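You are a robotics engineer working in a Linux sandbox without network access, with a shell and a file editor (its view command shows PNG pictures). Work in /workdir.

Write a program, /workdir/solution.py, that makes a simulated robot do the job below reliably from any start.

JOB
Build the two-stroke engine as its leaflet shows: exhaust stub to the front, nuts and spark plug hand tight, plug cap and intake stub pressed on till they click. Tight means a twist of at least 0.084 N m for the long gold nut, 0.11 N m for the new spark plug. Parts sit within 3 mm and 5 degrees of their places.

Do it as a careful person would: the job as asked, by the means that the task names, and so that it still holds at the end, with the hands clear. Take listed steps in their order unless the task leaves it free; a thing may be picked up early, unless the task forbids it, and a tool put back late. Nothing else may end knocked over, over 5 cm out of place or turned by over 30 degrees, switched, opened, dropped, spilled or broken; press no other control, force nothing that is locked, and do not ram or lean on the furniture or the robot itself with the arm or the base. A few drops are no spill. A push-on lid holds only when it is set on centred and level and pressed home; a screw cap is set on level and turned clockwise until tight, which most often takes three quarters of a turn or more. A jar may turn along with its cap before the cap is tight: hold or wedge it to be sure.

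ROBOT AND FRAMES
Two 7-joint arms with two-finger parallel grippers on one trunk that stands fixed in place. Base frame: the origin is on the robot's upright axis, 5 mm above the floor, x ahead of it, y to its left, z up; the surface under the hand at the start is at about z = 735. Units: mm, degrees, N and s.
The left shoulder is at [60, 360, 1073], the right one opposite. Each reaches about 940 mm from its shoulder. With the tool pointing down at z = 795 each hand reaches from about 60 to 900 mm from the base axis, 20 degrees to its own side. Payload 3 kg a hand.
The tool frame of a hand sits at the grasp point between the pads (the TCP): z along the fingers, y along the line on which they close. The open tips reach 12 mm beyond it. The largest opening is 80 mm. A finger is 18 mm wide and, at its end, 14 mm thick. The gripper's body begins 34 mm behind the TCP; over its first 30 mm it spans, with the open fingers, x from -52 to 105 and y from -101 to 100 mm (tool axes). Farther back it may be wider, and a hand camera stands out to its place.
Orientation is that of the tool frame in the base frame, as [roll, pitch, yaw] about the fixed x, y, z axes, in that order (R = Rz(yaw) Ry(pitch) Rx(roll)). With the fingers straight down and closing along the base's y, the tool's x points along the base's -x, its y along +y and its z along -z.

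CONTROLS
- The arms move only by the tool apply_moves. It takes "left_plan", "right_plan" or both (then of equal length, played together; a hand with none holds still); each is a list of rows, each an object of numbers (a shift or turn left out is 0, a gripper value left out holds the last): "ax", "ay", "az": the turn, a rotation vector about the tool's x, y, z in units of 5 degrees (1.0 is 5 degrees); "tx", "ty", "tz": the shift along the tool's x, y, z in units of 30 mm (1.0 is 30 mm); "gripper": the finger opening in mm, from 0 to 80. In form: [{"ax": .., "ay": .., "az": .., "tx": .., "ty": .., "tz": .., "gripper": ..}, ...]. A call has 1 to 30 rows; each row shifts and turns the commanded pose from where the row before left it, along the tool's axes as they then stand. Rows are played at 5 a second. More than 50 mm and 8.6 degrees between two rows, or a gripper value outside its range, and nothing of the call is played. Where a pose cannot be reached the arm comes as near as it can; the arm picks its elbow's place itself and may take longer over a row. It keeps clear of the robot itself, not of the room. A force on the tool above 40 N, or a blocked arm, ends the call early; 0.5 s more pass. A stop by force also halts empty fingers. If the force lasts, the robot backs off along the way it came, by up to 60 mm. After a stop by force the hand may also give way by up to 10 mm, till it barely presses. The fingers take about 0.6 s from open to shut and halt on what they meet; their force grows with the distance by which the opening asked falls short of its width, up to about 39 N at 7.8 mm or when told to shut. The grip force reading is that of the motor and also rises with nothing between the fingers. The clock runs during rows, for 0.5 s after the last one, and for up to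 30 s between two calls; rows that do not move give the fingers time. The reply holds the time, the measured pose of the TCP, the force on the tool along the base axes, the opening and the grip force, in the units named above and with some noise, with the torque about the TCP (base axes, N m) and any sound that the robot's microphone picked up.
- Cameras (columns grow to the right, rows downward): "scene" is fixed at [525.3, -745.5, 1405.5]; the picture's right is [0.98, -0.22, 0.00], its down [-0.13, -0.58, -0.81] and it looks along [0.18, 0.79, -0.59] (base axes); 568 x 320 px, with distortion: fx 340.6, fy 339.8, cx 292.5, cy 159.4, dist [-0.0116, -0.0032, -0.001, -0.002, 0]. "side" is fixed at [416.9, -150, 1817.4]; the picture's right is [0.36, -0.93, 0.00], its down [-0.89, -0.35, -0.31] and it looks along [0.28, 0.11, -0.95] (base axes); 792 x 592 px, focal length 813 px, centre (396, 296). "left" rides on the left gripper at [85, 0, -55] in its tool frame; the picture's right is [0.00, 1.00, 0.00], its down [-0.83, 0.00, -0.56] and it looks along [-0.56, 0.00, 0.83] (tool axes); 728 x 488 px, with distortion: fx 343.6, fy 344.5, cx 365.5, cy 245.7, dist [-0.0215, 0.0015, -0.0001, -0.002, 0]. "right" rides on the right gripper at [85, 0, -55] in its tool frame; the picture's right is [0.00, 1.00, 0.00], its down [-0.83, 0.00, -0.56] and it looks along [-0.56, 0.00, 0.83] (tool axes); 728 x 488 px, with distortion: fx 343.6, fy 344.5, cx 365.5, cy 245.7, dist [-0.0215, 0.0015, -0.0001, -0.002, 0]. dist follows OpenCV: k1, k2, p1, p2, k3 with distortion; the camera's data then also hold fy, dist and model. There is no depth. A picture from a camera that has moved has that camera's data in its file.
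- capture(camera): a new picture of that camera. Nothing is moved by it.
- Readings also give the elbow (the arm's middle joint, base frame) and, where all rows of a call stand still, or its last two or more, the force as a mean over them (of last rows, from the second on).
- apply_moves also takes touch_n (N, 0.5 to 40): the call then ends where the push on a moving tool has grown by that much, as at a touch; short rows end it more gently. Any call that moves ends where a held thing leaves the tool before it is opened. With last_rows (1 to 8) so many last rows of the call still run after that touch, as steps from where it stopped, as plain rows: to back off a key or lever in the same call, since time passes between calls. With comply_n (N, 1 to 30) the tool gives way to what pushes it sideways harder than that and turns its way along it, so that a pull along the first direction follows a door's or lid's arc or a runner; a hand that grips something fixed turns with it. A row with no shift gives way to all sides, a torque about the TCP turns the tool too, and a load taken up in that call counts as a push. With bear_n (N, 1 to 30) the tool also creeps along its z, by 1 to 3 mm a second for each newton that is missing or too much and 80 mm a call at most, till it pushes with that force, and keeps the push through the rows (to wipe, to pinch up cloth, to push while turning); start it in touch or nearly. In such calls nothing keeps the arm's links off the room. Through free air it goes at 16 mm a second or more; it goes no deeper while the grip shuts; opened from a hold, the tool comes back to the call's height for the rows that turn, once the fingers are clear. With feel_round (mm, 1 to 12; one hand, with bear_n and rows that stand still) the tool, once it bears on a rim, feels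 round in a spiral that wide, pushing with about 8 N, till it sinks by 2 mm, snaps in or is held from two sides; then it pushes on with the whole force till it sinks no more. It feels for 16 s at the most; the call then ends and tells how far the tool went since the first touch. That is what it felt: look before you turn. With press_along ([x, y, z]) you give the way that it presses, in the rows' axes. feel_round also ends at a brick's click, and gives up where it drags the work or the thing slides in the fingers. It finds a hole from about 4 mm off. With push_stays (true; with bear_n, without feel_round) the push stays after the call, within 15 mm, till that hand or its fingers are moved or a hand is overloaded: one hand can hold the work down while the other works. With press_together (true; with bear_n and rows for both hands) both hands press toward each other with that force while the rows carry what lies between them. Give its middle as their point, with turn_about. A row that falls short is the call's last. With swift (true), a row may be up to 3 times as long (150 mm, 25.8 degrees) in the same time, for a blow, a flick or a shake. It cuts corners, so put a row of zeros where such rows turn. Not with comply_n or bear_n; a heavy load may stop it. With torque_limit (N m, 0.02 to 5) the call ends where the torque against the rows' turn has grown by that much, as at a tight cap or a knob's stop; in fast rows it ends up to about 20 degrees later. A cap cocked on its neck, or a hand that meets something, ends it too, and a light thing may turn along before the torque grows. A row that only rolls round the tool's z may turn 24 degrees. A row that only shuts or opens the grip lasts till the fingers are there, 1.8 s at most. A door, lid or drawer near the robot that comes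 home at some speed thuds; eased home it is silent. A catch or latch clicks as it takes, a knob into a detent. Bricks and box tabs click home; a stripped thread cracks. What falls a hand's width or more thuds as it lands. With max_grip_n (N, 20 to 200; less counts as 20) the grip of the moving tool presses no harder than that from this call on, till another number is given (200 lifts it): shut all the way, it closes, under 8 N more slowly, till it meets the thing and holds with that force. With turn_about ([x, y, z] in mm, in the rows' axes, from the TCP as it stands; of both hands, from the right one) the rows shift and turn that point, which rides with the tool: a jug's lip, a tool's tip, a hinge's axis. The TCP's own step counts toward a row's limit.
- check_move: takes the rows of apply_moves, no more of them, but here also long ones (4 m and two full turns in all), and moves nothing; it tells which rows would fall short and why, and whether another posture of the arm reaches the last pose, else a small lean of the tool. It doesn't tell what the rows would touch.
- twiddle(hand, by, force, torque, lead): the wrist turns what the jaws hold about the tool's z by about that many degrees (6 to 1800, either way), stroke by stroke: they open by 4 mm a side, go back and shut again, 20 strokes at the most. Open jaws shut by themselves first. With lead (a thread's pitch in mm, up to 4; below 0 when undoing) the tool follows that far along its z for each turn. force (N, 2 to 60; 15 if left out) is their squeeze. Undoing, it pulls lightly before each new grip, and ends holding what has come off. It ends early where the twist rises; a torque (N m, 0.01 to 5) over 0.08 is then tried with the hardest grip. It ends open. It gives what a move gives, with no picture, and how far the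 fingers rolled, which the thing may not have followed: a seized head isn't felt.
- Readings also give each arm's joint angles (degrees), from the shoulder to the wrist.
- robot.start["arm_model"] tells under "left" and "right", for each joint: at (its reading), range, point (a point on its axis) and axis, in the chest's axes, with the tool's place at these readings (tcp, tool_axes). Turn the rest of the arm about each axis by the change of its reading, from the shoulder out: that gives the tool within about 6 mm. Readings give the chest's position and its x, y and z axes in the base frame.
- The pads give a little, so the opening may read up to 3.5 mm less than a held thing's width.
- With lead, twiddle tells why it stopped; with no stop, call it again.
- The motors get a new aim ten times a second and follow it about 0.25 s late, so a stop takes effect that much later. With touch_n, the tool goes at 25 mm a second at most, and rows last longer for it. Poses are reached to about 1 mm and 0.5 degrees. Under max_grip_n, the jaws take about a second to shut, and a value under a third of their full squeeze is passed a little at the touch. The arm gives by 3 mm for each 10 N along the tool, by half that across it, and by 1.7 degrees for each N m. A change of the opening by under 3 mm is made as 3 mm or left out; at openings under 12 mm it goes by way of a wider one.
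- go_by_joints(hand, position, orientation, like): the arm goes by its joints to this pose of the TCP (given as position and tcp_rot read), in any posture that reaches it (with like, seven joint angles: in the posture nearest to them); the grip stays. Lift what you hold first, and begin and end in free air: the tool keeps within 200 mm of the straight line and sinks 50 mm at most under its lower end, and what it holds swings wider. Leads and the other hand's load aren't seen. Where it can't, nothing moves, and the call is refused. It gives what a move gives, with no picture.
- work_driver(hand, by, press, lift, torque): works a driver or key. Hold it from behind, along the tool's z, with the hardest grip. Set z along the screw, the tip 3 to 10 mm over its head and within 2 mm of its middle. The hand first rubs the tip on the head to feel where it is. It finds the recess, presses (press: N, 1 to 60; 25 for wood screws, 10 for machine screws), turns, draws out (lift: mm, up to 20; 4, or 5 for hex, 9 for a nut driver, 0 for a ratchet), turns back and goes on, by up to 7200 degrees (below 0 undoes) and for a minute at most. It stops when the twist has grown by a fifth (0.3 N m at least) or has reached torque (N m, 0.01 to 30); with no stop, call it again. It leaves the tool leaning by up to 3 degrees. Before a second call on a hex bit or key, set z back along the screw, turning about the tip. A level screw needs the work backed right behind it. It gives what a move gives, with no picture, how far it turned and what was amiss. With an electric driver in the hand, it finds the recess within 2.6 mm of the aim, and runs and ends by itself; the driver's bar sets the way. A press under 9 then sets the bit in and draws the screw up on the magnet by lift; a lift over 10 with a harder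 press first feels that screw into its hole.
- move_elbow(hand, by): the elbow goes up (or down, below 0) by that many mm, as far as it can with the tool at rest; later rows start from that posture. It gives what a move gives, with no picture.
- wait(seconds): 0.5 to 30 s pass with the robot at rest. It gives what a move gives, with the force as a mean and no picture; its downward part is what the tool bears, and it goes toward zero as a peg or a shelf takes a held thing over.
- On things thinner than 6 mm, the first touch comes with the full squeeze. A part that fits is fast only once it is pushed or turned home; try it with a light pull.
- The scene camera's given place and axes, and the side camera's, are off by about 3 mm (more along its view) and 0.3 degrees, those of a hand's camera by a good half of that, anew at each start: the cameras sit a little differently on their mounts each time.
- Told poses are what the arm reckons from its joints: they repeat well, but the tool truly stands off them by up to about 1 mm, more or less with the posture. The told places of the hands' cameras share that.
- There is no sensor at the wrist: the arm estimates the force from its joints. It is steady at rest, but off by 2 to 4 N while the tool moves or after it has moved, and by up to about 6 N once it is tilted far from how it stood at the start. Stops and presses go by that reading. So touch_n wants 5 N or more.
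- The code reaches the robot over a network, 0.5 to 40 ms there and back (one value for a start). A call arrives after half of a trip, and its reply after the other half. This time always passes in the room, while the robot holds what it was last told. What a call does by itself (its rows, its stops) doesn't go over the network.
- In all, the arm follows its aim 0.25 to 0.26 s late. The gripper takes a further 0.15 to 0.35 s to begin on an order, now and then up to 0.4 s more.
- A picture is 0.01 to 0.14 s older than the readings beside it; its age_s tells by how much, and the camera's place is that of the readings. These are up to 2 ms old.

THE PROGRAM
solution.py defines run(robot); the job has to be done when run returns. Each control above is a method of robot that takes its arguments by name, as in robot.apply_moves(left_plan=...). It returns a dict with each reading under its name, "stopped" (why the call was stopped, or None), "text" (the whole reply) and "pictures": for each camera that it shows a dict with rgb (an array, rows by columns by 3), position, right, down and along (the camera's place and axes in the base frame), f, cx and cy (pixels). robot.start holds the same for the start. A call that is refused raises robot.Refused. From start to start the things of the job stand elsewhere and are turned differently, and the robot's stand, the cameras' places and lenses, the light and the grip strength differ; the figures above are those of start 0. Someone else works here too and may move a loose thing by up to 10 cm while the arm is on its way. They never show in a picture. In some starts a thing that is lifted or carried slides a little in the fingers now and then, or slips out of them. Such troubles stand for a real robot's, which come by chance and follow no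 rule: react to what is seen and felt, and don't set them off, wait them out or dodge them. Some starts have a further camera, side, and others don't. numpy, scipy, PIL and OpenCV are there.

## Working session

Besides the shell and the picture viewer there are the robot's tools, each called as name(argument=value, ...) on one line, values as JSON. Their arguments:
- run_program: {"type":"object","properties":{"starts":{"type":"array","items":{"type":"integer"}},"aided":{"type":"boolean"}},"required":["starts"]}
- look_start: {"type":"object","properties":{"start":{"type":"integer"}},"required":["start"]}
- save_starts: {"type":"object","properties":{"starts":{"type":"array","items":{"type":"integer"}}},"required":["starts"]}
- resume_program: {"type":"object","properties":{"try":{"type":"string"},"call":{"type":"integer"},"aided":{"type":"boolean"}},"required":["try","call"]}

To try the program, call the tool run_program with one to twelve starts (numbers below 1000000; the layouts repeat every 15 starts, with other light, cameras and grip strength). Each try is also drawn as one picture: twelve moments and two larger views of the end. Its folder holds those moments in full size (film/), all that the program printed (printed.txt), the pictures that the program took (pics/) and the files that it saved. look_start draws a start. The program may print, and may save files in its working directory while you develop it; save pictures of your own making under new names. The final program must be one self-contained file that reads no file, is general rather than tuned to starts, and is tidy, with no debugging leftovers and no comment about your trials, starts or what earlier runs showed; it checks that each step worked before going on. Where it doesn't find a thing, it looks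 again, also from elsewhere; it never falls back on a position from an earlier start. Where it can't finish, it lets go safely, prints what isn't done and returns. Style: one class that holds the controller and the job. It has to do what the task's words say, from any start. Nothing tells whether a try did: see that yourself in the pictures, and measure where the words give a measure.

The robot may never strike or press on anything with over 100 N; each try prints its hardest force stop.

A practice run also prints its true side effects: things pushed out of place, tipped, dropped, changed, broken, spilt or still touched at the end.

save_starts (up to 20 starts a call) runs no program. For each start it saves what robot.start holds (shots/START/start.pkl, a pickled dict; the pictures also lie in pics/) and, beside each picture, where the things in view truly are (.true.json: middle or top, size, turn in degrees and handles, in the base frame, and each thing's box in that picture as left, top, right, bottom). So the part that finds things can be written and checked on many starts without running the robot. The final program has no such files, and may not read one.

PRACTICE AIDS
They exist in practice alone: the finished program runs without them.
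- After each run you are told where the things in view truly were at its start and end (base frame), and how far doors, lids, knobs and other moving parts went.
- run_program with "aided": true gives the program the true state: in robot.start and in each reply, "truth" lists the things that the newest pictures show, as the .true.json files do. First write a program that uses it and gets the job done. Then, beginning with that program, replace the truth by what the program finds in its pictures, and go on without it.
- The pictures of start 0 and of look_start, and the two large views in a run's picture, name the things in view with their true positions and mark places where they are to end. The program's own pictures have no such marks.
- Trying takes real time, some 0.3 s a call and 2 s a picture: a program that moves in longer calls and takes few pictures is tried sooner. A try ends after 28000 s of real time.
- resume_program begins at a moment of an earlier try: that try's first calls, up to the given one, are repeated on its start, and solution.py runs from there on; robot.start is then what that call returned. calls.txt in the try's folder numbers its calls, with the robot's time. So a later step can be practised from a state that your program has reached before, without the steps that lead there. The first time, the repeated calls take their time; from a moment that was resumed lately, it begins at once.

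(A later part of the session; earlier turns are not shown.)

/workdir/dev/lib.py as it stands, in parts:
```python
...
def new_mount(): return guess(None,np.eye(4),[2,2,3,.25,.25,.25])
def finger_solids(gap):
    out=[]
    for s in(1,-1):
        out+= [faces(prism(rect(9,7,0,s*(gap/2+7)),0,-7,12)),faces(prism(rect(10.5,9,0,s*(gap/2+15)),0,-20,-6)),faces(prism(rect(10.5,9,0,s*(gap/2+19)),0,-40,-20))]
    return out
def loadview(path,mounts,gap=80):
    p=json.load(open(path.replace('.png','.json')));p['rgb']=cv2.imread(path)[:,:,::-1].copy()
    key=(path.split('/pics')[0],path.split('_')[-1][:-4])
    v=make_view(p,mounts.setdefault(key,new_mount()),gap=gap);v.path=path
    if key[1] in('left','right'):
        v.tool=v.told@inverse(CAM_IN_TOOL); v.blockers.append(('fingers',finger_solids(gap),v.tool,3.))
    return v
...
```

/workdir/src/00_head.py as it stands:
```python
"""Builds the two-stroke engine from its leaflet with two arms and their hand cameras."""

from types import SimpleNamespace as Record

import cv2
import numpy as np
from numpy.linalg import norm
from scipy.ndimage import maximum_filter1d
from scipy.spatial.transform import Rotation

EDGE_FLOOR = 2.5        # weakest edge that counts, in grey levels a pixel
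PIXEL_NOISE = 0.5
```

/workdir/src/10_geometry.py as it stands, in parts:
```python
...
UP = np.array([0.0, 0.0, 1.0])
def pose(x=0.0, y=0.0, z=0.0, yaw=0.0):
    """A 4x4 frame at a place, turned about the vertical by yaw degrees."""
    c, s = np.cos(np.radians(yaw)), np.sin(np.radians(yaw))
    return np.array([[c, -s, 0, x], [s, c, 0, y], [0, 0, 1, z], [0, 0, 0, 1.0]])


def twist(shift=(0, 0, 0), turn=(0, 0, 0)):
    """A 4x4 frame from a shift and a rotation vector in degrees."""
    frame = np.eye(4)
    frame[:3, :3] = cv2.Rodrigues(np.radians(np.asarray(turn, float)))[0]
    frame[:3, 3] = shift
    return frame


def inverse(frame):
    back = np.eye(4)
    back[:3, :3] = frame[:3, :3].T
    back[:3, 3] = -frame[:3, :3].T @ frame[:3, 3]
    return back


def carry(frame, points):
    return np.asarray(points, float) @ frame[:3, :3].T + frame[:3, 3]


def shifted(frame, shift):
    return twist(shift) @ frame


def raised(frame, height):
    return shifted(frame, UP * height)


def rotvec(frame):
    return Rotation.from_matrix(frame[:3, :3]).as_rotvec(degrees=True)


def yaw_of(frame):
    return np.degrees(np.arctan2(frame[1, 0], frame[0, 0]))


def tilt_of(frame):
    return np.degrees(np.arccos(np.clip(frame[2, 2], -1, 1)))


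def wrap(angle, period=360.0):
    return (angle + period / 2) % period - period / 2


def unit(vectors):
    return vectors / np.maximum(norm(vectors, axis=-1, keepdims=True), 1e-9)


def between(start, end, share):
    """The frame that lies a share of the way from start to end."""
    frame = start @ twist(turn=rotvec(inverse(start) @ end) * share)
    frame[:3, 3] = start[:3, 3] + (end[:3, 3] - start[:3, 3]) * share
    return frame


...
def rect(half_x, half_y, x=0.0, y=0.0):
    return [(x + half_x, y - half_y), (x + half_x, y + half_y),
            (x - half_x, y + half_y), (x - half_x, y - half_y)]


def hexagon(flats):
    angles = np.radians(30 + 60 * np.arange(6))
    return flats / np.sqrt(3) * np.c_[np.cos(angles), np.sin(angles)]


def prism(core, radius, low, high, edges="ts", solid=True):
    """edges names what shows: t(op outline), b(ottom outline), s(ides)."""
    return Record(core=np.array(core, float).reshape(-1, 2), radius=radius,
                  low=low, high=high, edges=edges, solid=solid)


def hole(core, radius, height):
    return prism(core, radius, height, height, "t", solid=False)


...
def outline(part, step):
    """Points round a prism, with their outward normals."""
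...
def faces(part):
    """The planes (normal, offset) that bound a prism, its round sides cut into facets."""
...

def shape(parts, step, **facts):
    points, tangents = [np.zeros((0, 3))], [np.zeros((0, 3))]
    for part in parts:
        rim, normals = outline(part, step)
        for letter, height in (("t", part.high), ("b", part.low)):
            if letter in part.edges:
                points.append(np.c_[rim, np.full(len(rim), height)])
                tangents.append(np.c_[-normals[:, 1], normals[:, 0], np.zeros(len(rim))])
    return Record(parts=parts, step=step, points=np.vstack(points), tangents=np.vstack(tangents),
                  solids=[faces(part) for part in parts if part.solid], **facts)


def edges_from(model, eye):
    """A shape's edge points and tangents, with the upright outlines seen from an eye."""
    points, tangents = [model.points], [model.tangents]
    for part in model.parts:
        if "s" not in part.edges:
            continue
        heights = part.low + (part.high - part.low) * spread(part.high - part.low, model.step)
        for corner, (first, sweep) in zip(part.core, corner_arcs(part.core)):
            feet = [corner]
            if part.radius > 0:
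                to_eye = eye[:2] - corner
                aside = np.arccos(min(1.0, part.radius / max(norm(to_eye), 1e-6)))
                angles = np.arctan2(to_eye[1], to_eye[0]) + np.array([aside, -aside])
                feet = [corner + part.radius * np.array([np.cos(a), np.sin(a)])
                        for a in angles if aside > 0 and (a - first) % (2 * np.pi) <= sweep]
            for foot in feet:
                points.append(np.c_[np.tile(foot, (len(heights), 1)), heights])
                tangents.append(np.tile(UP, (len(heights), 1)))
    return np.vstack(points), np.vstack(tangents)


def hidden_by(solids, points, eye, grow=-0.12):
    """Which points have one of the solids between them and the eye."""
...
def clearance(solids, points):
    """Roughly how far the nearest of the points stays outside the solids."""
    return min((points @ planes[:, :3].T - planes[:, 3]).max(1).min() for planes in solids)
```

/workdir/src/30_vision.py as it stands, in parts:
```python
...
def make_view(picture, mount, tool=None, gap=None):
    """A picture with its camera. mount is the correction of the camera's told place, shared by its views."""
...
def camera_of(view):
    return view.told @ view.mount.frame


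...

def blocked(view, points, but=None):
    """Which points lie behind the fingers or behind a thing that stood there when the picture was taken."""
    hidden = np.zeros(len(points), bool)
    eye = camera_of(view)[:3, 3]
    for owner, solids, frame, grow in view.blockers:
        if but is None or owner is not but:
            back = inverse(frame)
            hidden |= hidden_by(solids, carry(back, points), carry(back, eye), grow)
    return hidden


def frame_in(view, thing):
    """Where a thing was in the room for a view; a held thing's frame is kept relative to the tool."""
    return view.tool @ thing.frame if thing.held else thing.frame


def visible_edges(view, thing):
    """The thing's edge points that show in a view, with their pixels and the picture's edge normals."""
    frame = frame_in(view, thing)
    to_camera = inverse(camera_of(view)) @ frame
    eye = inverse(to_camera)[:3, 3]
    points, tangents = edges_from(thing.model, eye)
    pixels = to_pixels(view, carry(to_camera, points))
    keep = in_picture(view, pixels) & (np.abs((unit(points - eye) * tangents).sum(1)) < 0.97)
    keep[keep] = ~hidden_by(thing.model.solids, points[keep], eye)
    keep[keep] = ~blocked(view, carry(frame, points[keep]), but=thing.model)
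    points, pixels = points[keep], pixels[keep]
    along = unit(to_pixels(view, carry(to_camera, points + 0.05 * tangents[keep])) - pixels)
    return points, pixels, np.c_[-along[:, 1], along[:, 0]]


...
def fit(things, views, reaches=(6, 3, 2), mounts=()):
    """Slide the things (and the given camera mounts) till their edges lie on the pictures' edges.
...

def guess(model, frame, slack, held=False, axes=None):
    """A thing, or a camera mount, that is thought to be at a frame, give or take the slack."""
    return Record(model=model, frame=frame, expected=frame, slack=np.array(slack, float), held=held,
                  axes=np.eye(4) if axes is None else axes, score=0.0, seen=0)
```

View /workdir/view/a.png

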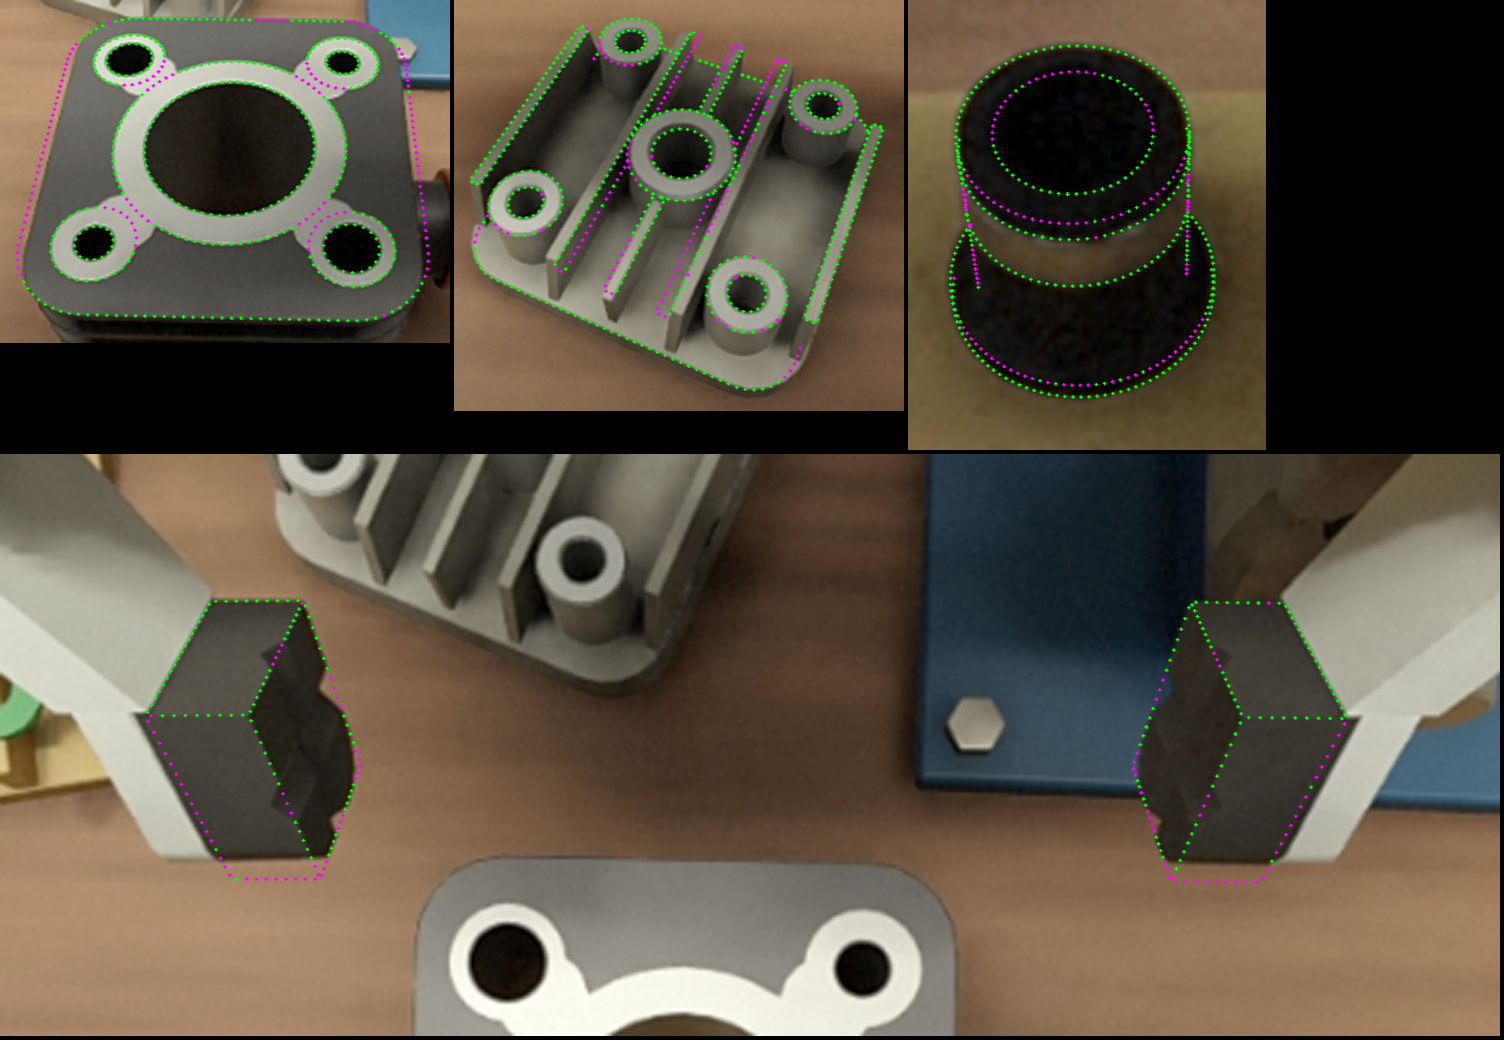

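```bash
cd /workdir; python3 - <<'E'
import re
s=open('src/10_geometry.py').read()
a=s.index('def shape(parts');b=s.index('def edges_from')
s=s[:a]+'''def shape(parts, step):
    """Gathers the level edges of prisms, their bounding planes and points on their skin."""
    solids = [faces(part) for part in parts if part.solid]
    points, tangents, skin = [np.zeros((0, 3))], [np.zeros((0, 3))], []
    for part in parts:
        rim, normals = outline(part, step)
        for letter, height in (("t", part.high), ("b", part.low)):
            if letter in part.edges:
                points.append(np.c_[rim, np.full(len(rim), height)])
                tangents.append(np.c_[-normals[:, 1], normals[:, 0], np.zeros(len(rim))])
        if part.solid:
            rim = outline(part, 7)[0] if part.radius else np.vstack([part.core, outline(part, 7)[0]])
            levels = np.linspace(part.low, part.high, 2 + int((part.high - part.low) / 12))
            skin += [np.c_[rim, np.full(len(rim), level)] for level in levels]
    points, tangents, skin = np.vstack(points), np.vstack(tangents), np.vstack(skin)
    for planes in solids:
        outside = points @ planes[:, :3].T - planes[:, 3]
        shown = (outside[:, :-2].max(1) > -0.05) | (outside[:, -2:].max(1) > 0.01)
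        points, tangents = points[shown], tangents[shown]
    middle = (skin.min(0) + skin.max(0)) / 2
    return Record(parts=parts, step=step, points=points, tangents=tangents, solids=solids, skin=skin,
                  middle=middle, radius=norm(skin - middle, axis=1).max(), height=skin[:, 2].max())


'''+s[b:]
open('src/10_geometry.py','w').write(s)
s=open('src/30_vision.py').read()
a=s.index('def blocked(');b=s.index('def frame_in')
s=s[:a]+'''def blocked(view, points, but=()):
    """Which points lie behind the fingers or behind a thing that stood there when the picture was taken."""
    hidden = np.zeros(len(points), bool)
    eye = camera_of(view)[:3, 3]
    rays = unit(points - eye)
    for name, model, frame in view.blockers:
        near = norm(np.cross(rays, carry(frame, model.middle) - eye), axis=1) < model.radius + 1
        if name not in but and near.any():
            back = inverse(frame)
            hidden[near] |= hidden_by(model.solids, carry(back, points[near]), carry(back, eye),
                                      0.6 if name == "fingers" else -0.4)
    return hidden


'''+s[b:]
s=s.replace('but=thing.model)','but=thing.names)')
s=s.replace('def guess(model, frame, slack, held=False, axes=None):','def guess(model, frame, slack, names=(), held=False, axes=None):').replace('slack=np.array(slack, float), held=held,','slack=np.array(slack, float), names=names, held=held,')
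open('src/30_vision.py','w').write(s)
E
cat > src/20_parts.py <<'E'
# ------------------------------------------------------------------- parts
# Sizes in mm. Each part's origin is the middle of its foot. The crankcase's origin is on the bench
# under the piston, with x toward the intake and y to the back; fitted parts share those axes.

DECK, INTAKE, STUD_TOP = 92.0, 70.0, 197.0
STUDS = [(-28.0, 28.0), (28.0, -28.0), (28.0, 28.0), (-28.0, -28.0)]
PLAIN_STUDS, DOWEL_STUDS = STUDS[:2], STUDS[2:]
POCKET = (82.0, 0.0)
AXIS = (0.0, 0.0)

CRANKCASE = shape(
    [prism(rect(109.7, 61, 25.05), 0, 0, 7.8, "t"),
     prism(rect(31.35, 31.45), 9.6, DECK - 6, DECK, "t"),
     prism(rect(41, 39), 0, 8, DECK - 6, ""),
     prism(rect(18, 47), 0, 31, 68, ""),
     prism(rect(8, 60), 0, 42, 58, ""),
     prism(rect(36.05, 26.1, 74.05), 0, 26, INTAKE, "t"),
     prism(rect(5, 30, 86), 0, 8, 26, ""),
     prism(AXIS, 19.7, DECK + 12, DECK + 47, "s"),
     hole(AXIS, 19.55, DECK),
     hole(rect(13.8, 11.8, *POCKET), 0, INTAKE)]
    + [hole(stud, 6.1, DECK) for stud in DOWEL_STUDS]
    + [prism(stud, 3.15, DECK, STUD_TOP - 18, "s") for stud in STUDS]
    + [prism(stud, 3.45, STUD_TOP - 18, STUD_TOP - 1.5, "s") for stud in STUDS]
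    + [prism((x, y), 5.5, 7.8, 12, "") for x in (-74, 124) for y in (-51, 51)], 3)

BOARD = shape([prism(rect(104.8, 119.8), 0, 0, 14, "t"),
               prism(rect(23, 21, -75, 85), 0, 14, 30, "t"), hole(rect(14, 12, -75, 85), 0, 30)], 4)
RACK = shape([prism(rect(50, 100), 0, 0, 6, "t")]
             + [prism(rect(2.5, 100, x), 0, 6, 16, "t") for x in (-25, 25)], 4)


def gasket_shape(dowel_hole):
    return shape([prism(AXIS, 32, 0, 2, "t"), hole(AXIS, 20.85, 2)]
                 + [prism(stud, 10.5, 0, 2, "t") for stud in STUDS]
                 + [hole(stud, 4.3, 2) for stud in PLAIN_STUDS]
                 + [hole(stud, dowel_hole, 2) for stud in DOWEL_STUDS], 2)


BASE_GASKET, HEAD_GASKET = gasket_shape(6.1), gasket_shape(4.3)
DOWEL = shape([prism(AXIS, 5.25, 0, 15, "tbs"), hole(AXIS, 3.7, 15), hole(AXIS, 3.7, 0)], 1)
BARREL = shape([prism(rect(28, 28), 16.8, 0, 61.2, "t"), prism(AXIS, 27.8, 61.2, 62, "t"), hole(AXIS, 20.4, 62),
                prism(rect(15, 8, 0, -52), 0, 12, 42, "")]
               + [prism(stud, 9.3, 61.2, 62, "t") for stud in STUDS]
               + [prism(0.75 * np.array(stud), 7, 61.2, 62, "") for stud in STUDS]
               + [hole(stud, 4.27, 62) for stud in PLAIN_STUDS]
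               + [hole(stud, 6.07, 62) for stud in DOWEL_STUDS], 2)
HEAD = shape([prism(rect(31.7, 31.7), 11.3, 0, 9, "t"), prism(AXIS, 13.5, 9, 25.5, "t"), hole(AXIS, 7.4, 25.5)]
             + [prism(stud, 8.7, 9, 26, "t") for stud in STUDS] + [hole(stud, 4.22, 26) for stud in STUDS]
             + [prism(rect(1.2, 39.5, x), 0, 9, 25.5, "t") for x in (-15, 15)]
             + [prism(rect(1.3, 28, x), 0, 9, 25.5, "t") for x in (-42.7, 42.7)]
             + [prism(rect(1.2, 13.3, 0, y), 0, 9, 25.5, "t") for y in (-26.2, 26.2)], 2)
WASHER = shape([prism(AXIS, 8.4, 0, 3, "tb"), hole(AXIS, 4.4, 3)], 1)
NUT = shape([prism(hexagon(13), 0, 0, 18, "tbs"), hole(AXIS, 3.6, 18), hole(AXIS, 3.6, 0)], 1)
PLUG = shape([prism(AXIS, 6.8, 0, 8, "s"), prism(AXIS, 11.9, 8, 10, "b"), prism(AXIS, 10, 10, 14.7, ""),
              prism(hexagon(20.8), 0, 14.7, 26.5, "ts"), prism(AXIS, 5.6, 26.5, 55, "s"),
              prism(AXIS, 2.95, 55, 65, "s")], 1)
CAP = shape([prism(AXIS, 10.3, 0, 42.5, "bs"), prism(AXIS, 8.6, 42.5, 45.5, "t")], 1.5)
REED = shape([prism(rect(14.8, 11.8), 6.2, 24.7, 33, "tb"), hole(AXIS, 9, 33),
              prism(rect(13, 9), 0, 12, 24.7, ""), prism(rect(13, 5), 0, 0, 12, "")], 1.5)
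STUB = shape([prism(AXIS, 8.4, 0, 6, ""), prism(AXIS, 16.85, 6, 9, "tb"),
              prism(AXIS, 13.1, 9, 37, "ts"), hole(AXIS, 9.2, 37)], 1.5)

DOWN = np.diag([-1.0, 1.0, -1.0, 1.0])
PAD = 5.0               # from the TCP to the spot on the pads that takes a part
HAND_BODY = [prism(rect(21, 103), 0, -100, -34), prism(rect(17, 16, -35), 0, -80, -42),
             prism(rect(17, 14, 90), 0, -82, -45), prism(rect(27, 7, 47), 0, -100, -60),
             prism(AXIS, 48, -260, -100), prism(AXIS, 95, -150, -108)]


@lru_cache(maxsize=None)
def hand_shape(gap, whole=True):
    """The gripper in its tool frame at an opening, or its fingers alone."""
    fingers = [prism(rect(wide, (far - near) / 2, 0, side * (gap + near + far) / 2), 0, low, high)
               for wide, near, far, low, high in ((8.8, 0, 13.5, -5.2, 12.2), (10, 8, 20, -16, -5.2),
                                                  (10.5, 11, 27, -34, -16)) for side in (1, -1)]
    return shape(fingers + HAND_BODY * whole, 20)


E
python3 - <<'E'
s=open('/workdir/src/00_head.py').read()
s=s.replace('from types','from functools import lru_cache\nfrom types')
open('/workdir/src/00_head.py','w').write(s)
s=open('/workdir/dev/lib.py').read()
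a=s.index('def finger_solids');b=s.index('def loadview')
s=s[:a]+s[b:]
s=s.replace("('fingers',finger_solids(gap),v.tool,3.)","('fingers',hand_shape(gap,False),v.tool)")
open('/workdir/dev/lib.py','w').write(s)
E
cat > src/50_arms.py <<'E'
# -------------------------------------------------------------- controller

HANDS = ("left", "right")
SIDE = {"left": 1.0, "right": -1.0}
WRIST_REACH = 702.0     # farthest that a wrist is sent from its shoulder


class EngineBuilder:
    """Finds the kit, and fits its parts one by one in the leaflet's order."""

    def __init__(self, robot):
        self.robot = robot
        self.reading = robot.start
        self.heard = ""
        self.aim = {hand: self.tool(hand) for hand in HANDS}
        self.things = {}
        self.fitted = []
        self.bench = 740.0
        self.mounts, self.camera_in_tool, self.shoulder = {}, {}, {}

    # ---- arms

    def call(self, control, **arguments):
        reply = getattr(self.robot, control)(**arguments)
        if "left_position" in reply:
            self.reading = reply
        return reply

    def tool(self, hand):
        frame = twist(self.reading[hand + "_position"])
        frame[:3, :3] = Rotation.from_euler("xyz", self.reading[hand + "_tcp_rot"], degrees=True).as_matrix()
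        return frame

    def gap(self, hand):
        return self.reading[hand + "_finger_gap"]

    def force(self, hand):
        return np.array(self.reading[hand + "_force"])

    def move(self, hand, *targets, speed=220.0, gap=None, rest=0, **options):
        """Take the tool through the targets at a speed in mm/s. Tells whether it ran to the end."""
        rows, here = [], self.aim[hand]
        for target in targets:
            way, start = inverse(here) @ target, here
            count = int(np.ceil(max(norm(way[:3, 3]) * 5 / speed, norm(rotvec(way)) / 8.3, 1e-6)))
            for i in range(1, count + 1):
                there = between(start, target, i / count)
                step, here = inverse(here) @ there, there
                rows.append(dict(zip(("tx", "ty", "tz", "ax", "ay", "az"),
                                     map(float, np.r_[step[:3, 3] / 30, rotvec(step) / 5]))))
        rows += [{} for _ in range(rest)]
        if gap is not None:
            rows[0]["gripper"] = float(gap)
        self.aim[hand] = here
        for first in range(0, len(rows), 30):
            reply = self.call("apply_moves", **{hand + "_plan": rows[first:first + 30]}, **options)
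            if reply["stopped"] or "out of reach" in reply["text"] or "bear_n" in options:
                self.aim[hand] = self.tool(hand)
                return False
        return True

    def settle(self, hand, target, **options):
        """Move to a target in free air, and make up for a drift of the commanded pose."""
        for _ in range(3):
            if not self.move(hand, target, rest=1, **options):
                return False
            miss = inverse(target) @ self.tool(hand)
            if norm(miss[:3, 3]) < 1.0 and norm(rotvec(miss)) < 0.4:
                break
            self.aim[hand] = self.tool(hand)
        return True

    def set_gap(self, hand, gap, **options):
        self.move(hand, rest=1, gap=gap, **options)
        self.move(hand, rest=1)

    def posture(self, hand, frame):
        """For a tool pose: the way from the shoulder to the wrist, and the last joint's turn from mid range."""
        axis = frame[:3, 2]
        flange = frame[:3, 3] - 207 * axis - self.shoulder[hand]
        outward = unit(flange * [1, 1, 0]) + 0.5 * UP
        outward = unit(outward - axis * (outward @ axis))
        turn = np.degrees(np.arctan2(np.cross(outward, frame[:3, 0]) @ axis, -outward @ frame[:3, 0]))
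        return flange - 88 * outward, wrap(turn + 45 * SIDE[hand])

    def strain(self, hand, frame):
        """How awkward a tool pose is for an arm; infinite where it is out of reach."""
        wrist, turn = self.posture(hand, frame)
        if not 250 < norm(wrist) < WRIST_REACH or abs(turn) > 150:
            return np.inf
        backward = max(0.0, -frame[:3, 2] @ unit(wrist * [1, 1, 0]))
        return (max(0.0, norm(wrist) - 640) / 40) ** 2 + ((turn - 35 * SIDE[hand]) / 100) ** 2 + 4 * backward ** 2

    def within_reach(self, hand, frame):
        """The pose, drawn toward the shoulder as far as the arm needs."""
        for _ in range(4):
            wrist = self.posture(hand, frame)[0]
            frame = shifted(frame, -unit(wrist * [1, 1, 0]) * max(0.0, norm(wrist) - WRIST_REACH))
        return frame

    def travel(self, hand, target, gap=None, speed=220.0):
        """Go up, across above the engine and down to the target, turning the way that the wrist allows."""
        start = self.aim[hand] = self.tool(hand)
        tallest = max([self.bench + STUD_TOP] + [self.top_of(name) for name in self.fitted])
        height = max(tallest + 85, min(start[2, 3], target[2, 3]))
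        headings = [np.degrees(np.arctan2(-end[0, 1], end[1, 1])) for end in (start, target)]
        wanted = self.posture(hand, target)[1] - self.posture(hand, start)[1]
        turn = wanted + wrap(headings[1] - headings[0] - wanted)
        first, last = (raised(end, max(0.0, height - end[2, 3])) for end in (start, target))
        route = []
        for share in np.linspace(0, 1, 3 + int(abs(turn) / 50)):
            frame = pose(yaw=turn * share) @ between(first, pose(yaw=-turn) @ last, share)
            frame[:3, 3] = first[:3, 3] + (last[:3, 3] - first[:3, 3]) * share
            route.append(self.within_reach(hand, frame))
        return self.move(hand, *route, gap=gap, speed=speed) and self.settle(hand, target, speed=speed)

    def park(self, hand):
        spot = pose(380, 560 * SIDE[hand], self.bench + 360, 15 * SIDE[hand]) @ DOWN
        if norm(self.tool(hand)[:3, 3] - spot[:3, 3]) > 30:
            self.travel(hand, spot)

    def make_way_for(self, hand):
        self.park("left" if hand == "right" else "right")

    def top_of(self, name):
        thing = self.things[name]
        return carry(thing.frame, thing.model.skin)[:, 2].max()

    def room(self, model, frame, but=()):
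        """How far a shape at a pose stays from all known things."""
        skin, least = carry(frame, model.skin), 30.0
        for name, thing in self.things.items():
            near = norm(skin - carry(thing.frame, thing.model.middle), axis=1) < thing.model.radius + 30
            if name not in but and not thing.held and near.any():
                least = min(least, clearance(thing.model.solids, carry(inverse(thing.frame), skin[near])),
                            clearance(model.solids, carry(inverse(frame) @ thing.frame, thing.model.skin)))
        return least

    # ---- cameras

    def read_start(self):
        start = self.robot.start
        for camera in start["pictures"]:
            self.mounts[camera] = guess(None, np.eye(4), [2, 2, 3, 0.25, 0.25, 0.25])
        for hand in HANDS:
            told = make_view(start["pictures"][hand], self.mounts[hand]).told
            self.camera_in_tool[hand] = inverse(self.tool(hand)) @ told
            self.shoulder[hand] = (np.array(start["arm_model"][hand]["point"][1]) @ np.array(start["chest axes"])
                                   + start["chest position"])

    def look(self, hand):
        view = make_view(self.call("capture", camera=hand)["pictures"][hand], self.mounts[hand])
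        view.tool = view.told @ inverse(self.camera_in_tool[hand])
        view.blockers = [("fingers", hand_shape(round(self.gap(hand) * 2) / 2, False), view.tool)]
        view.blockers += [(name, thing.model, frame_in(view, thing)) for name, thing in self.things.items()]
        return view

E
cat > dev/devmix.py <<'E'

import pickle, time, json, os, traceback
np.set_printoptions(precision=2, suppress=True, linewidth=200)
_LOG = open('log.txt', 'w', buffering=1)
def log(*a): print(*a, file=_LOG)
def fs(f): return f'{f[:3,3]} r{rotvec(f)}'
def show(t): return f'{t.frame[:3,3]} yaw {yaw_of(t.frame):.2f} tilt {tilt_of(t.frame):.2f} score {t.score:.2f} n {t.seen}'
class Dev(EngineBuilder):
    ncall = 0; truth = (); verbose = True
    def call(self, control, **a):
        r = super().call(control, **a); self.ncall += 1
        if r.get('truth'): self.truth = r['truth']
        if control == 'capture': self.pic = r['text'].strip(); return r
        h = a.get('hand') or ('left' if 'left_plan' in a else 'right')
        ex = [t[:330] for t in r['text'].split('\n') if not t.startswith(('left_', 'right_', 'clock', 'chest', 'right joints', 'left joints', 'stops so far'))]
        opt = {k: v for k, v in a.items() if not k.endswith('_plan') and k != 'hand'}
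        if ex or (self.verbose and opt):
            log(f'  #{self.ncall} {control} {h} {opt} p{r.get(h+"_position")} F{r.get(h+"_force")} gap {r.get(h+"_finger_gap")}/{r.get(h+"_finger_force")}', ' | '.join(ex).replace("the force on the tool changed by as much as was asked; the commanded pose now lies on the row's line, as far along as the tool got", 'TOUCH'))
        return r
    def tr(self, word):
        return [(t['centre'], t['yaw'], t['tilt']) for t in self.truth if word in t['name']]
    def save(self, tag):
        log(f'CHECKPOINT {tag} call {self.ncall} clock {self.reading["clock"]}')
        pickle.dump({k: v for k, v in self.__dict__.items() if k not in ('robot', 'reading')}, open(f'ck{self.ncall}.pkl', 'wb'))
    def load(self, path):
        self.__dict__.update(pickle.load(open(path, 'rb')))
E
cat > dev/mk.sh <<'E'
#!/bin/bash
# mk.sh [dev files]: builds solution.py
cd /workdir; cat src/*.py "$@" > solution.py; python3 -m py_compile solution.py && wc -l solution.py
E
chmod +x dev/mk.sh
cat > dev/x1.py <<'E'

FLAT=[3,3,1.5,.05,.05,3]; ROUND=[3,3,1.5,.05,.05,.01]
class X(Dev):
    def setup(s):
        s.read_start(); s.bench=735.
        T=s.things
        def add(n,m,f,sl=FLAT): T[n]=guess(m,f,sl,(n,))
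        add('case',CRANKCASE,pose(671.6,42.8,734.7,-81.06))
        add('barrel',BARREL,pose(513.3,147,735,10));add('head',HEAD,pose(653.3,212.5,735,-102.4))
        add('green',BASE_GASKET,pose(594,343.5,751,-70.3));add('copper',HEAD_GASKET,pose(698,381,751,-70.3))
        add('reed',REED,pose(804.3,37,735,-60));add('d0',DOWEL,pose(763.3,-50.5,735),ROUND);add('d1',DOWEL,pose(782.4,155.5,735),ROUND)
        B=pose(774.2,-245.4,735,-78);add('board',BOARD,B);add('rack',RACK,pose(646,362,735,-70.3))
        for i in range(4):
            add(f'w{i}',WASHER,B@pose(-75+50*i,-40,23),ROUND);add(f'n{i}',NUT,B@pose(-75+50*i,-92,14))
        add('plug',PLUG,B@pose(25,20,6.3));add('cap',CAP,B@pose(72,75,14),ROUND);add('stub',STUB,B@pose(0,85,9),ROUND)
    def calib(s):
        E=s.things['case']
        for h,poses in (('right',[(0,-25),(60,0),(100,-30),(110,10),(-30,0)]),('left',[(10,-25),(-40,0),(-80,-30),(-90,10),(50,0)])):
            s.make_way_for(h);V=[]
            for i,(y,p) in enumerate(poses):
                f=pose(*carry(E.frame,(0,0,150)),y)@DOWN@twist(turn=(0,p,0))@twist((20,0,-125))
                s.travel(h,f) if i==0 else s.settle(h,f)
                V.append(s.look(h))
            fit([E],V,(8,4,2),[s.mounts[h]]);fit([t for t in s.things.values()],V,(3,2),[s.mounts[h]]);log(h,show(E),'mount',fs(s.mounts[h].frame))
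        for t in s.things.values(): t.expected=t.frame
    def pick(s,h,n,point,yaw,pitch,opening,word,world=False,**kw):
        t=s.things[n];s.make_way_for(h);log('PICK',n)
        if world: t.frame=t.expected=pose(*t.frame[:3,3])
        G=pose(*point,yaw)@DOWN@twist(turn=(0,pitch,0))@twist((0,0,-PAD))
        f=t.frame@G;log('room',s.room(hand_shape(opening),f,(n,)),'strain',s.strain(h,f))
        s.travel(h,s.within_reach(h,raised(f,80)@twist((-30,0,0))),gap=opening);V=[s.look(h)];fit([t],V,(8,4,2));log(s.pic,show(t))
        s.settle(h,raised(t.frame@G,30));V.append(s.look(h));fit([t],V,(4,2));log(s.pic,show(t))
        s.settle(h,t.frame@G,touch_n=6);V.append(s.look(h));fit([t],V,(4,2));log(s.pic,show(t),s.tr(word))
        s.set_gap(h,0,**kw);log('gap',s.gap(h),s.reading[h+'_finger_force'])
        t.frame=t.expected=inverse(V[-1].tool)@t.frame;t.held=True;log('in hand',fs(DOWN@t.frame))
        t.axes=inverse(t.frame)@twist((0,0,PAD))
        t.slack=np.array([1,2,1,3,3,3] if t.model.radius>30 and n!='plug' else [.3,2,.1,.1,1,.1])
        s.move(h,raised(s.aim[h],30),speed=60,rest=1);s.inhand(h,n)
    def inhand(s,h,n):
        t=s.things[n];v=s.look(h);fit([t],[v],(8,4,2));log(s.pic,'held',fs(DOWN@t.frame),f'{t.score:.2f}',t.seen,'gap',s.gap(h));t.expected=t.frame;return v
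    def where(s,h,n): return inverse(s.things['case'].frame)@s.tool(h)@s.things[n].frame
    def to(s,n,xy,z,yaw): return s.things['case'].frame@pose(*xy,z,yaw)@inverse(s.things[n].frame)
    def hover(s,h,n,xy,z,yaw):
        E=s.things['case']
        s.travel(h,s.to(n,xy,z+25,yaw))
        for dz in (8,3):
            v=s.inhand(h,n);E.expected=E.frame;E.slack=np.array([1,1,.5,.02,.02,.3]);fit([E],[v],(4,2));log('case',show(E))
            s.settle(h,s.to(n,xy,z+dz,yaw),speed=50)
        log('at',fs(s.where(h,n)))
    def down(s,h,n,xy,z,yaw,speed=10,touch=5):
        ok=s.move(h,s.to(n,xy,z,yaw),speed=speed,touch_n=touch);log('down',z,ok,fs(s.where(h,n)));return ok
    def feel(s,h,n,r=3,N=9):
        s.move(h,rest=5,bear_n=N,feel_round=r,press_along=[float(v) for v in -s.tool(h)[2,:3]]);log('felt',fs(s.where(h,n)))
    def thread(s,h,n,xy,mouth,z,yaw):
        s.hover(h,n,xy,mouth,yaw)
        if not s.down(h,n,xy,max(z,mouth-7),yaw): s.feel(h,n)
        if z<mouth-7: s.down(h,n,xy,z,yaw,20,6)
        s.inhand(h,n)
    def release(s,h,n,opening,word,seat):
        t=s.things[n];s.set_gap(h,opening);t.held=False;t.axes=np.eye(4);t.slack=np.array(FLAT)
        t.frame=t.expected=s.things['case'].frame@seat
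        s.move(h,raised(s.aim[h],max(30,s.bench+235-s.aim[h][2,3])),speed=80,rest=1);v=s.look(h);fit([t],[v],(6,3,2));log(s.pic,'released',fs(inverse(s.things['case'].frame)@t.frame),f'{t.score:.2f}',s.tr(word))
        s.move(h,rest=1);s.save(n)
E
cat > dev/r.py <<'E'
def run(robot):
    s=X(robot);s.setup();s.calib()
    s.pick('left','d1',(0,0,10.5),20,0,30,'dowel',True)
    s.thread('left','d1',DOWEL_STUDS[1],197,153,81);s.release('left','d1',30,'dowel',pose(-28,-28,85))
    s.pick('right','d0',(0,0,10.5),-20,0,22,'dowel',True) if 0 else s.pick('right','d0',(0,0,12.5),189,-15,22,'dowel',True)
    s.thread('right','d0',DOWEL_STUDS[0],197,153,-20);s.release('right','d0',30,'dowel',pose(28,28,85))
    s.pick('left','green',(0,0,3),90,0,76,'green',max_grip_n=20)
    s.thread('left','green',AXIS,197,101,0);s.release('left','green',74,'green',pose(0,0,92))
    s.pick('left','barrel',(32.7,0,57),90,0,38,'barrel',max_grip_n=200)
    s.thread('left','barrel',AXIS,197,92,0);s.release('left','barrel',34,'barrel',pose(0,0,94))
    s.pick('left','copper',(0,0,4),90,0,76,'copper',max_grip_n=20)
    s.thread('left','copper',AXIS,197,157,0);s.release('left','copper',74,'copper',pose(0,0,156))
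    s.pick('left','head',(0,0,19),90,0,44,'head',max_grip_n=200)
    s.thread('left','head',AXIS,197,156,0);s.release('left','head',42,'head',pose(0,0,158))
E
dev/mk.sh dev/devmix.py dev/x1.py dev/r.py
```

```text
708 solution.py
```

run_program(starts=[0], aided=true)

```text
start 0: the program ran to its end; ended at 257 s after 208 calls; force stops 1, the hardest at 44 N; side effects: none; picture: runs/006_start0/film.png
truly, at the start (base frame, mm): green base gasket middle [594.0, 343.0, 752.0], turned -70.0 degrees; copper head gasket middle [698.0, 380.0, 752.0], turned -70.0 degrees; finned cylinder barrel middle [515.0, 138.0, 766.0], turned 10.0 degrees; small finned head middle [654.0, 212.0, 748.0], turned -102.0 degrees; hollow dowel middle [782.0, 155.0, 743.0], turned 56.0 degrees; hollow dowel middle [763.0, -50.0, 743.0], turned 81.0 degrees; thick black washer middle [719.0, -180.0, 760.0], turned -78.0 degrees; thick black washer middle [730.0, -229.0, 760.0], turned -78.0 degrees; thick black washer middle [740.0, -278.0, 760.0], turned -78.0 degrees; thick black washer middle [751.0, -327.0, 760.0], turned -78.0 degrees; reed valve middle [804.0, 37.0, 752.0], turned -60.0 degrees; long gold nut middle [668.0, -191.0, 758.0], turned -78.0 degrees; long gold nut middle [679.0, -240.0, 758.0], turned -78.0 degrees; long gold nut middle [689.0, -289.0, 758.0], turned -78.0 degrees; long gold nut middle [700.0, -338.0, 758.0], turned -78.0 degrees; new spark plug middle [799.0, -265.0, 774.0], turned -78.0 degrees
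truly, at the end (base frame, mm): copper head gasket middle [671.0, 42.0, 891.0], turned -82.0 degrees; finned cylinder barrel middle [662.0, 41.0, 860.0], turned -81.0 degrees; small finned head middle [671.0, 43.0, 905.0], turned -81.0 degrees; hollow dowel middle [639.0, 66.0, 830.0], turned 53.0 degrees; hollow dowel middle [763.0, -50.0, 743.0], turned 81.0 degrees; thick black washer middle [719.0, -180.0, 760.0], turned -78.0 degrees; thick black washer middle [730.0, -229.0, 760.0], turned -78.0 degrees; thick black washer middle [740.0, -278.0, 760.0], turned -78.0 degrees; thick black washer middle [751.0, -327.0, 760.0], turned -78.0 degrees; reed valve middle [804.0, 37.0, 752.0], turned -60.0 degrees; long gold nut middle [668.0, -191.0, 758.0], turned -78.0 degrees; long gold nut middle [679.0, -240.0, 758.0], turned -78.0 degrees; long gold nut middle [689.0, -289.0, 758.0], turned -78.0 degrees; long gold nut middle [700.0, -338.0, 758.0], turned -78.0 degrees; new spark plug middle [799.0, -265.0, 774.0], turned -78.0 degrees; red plug cap middle [862.0, -300.0, 772.0], turned -78.0 degrees
```

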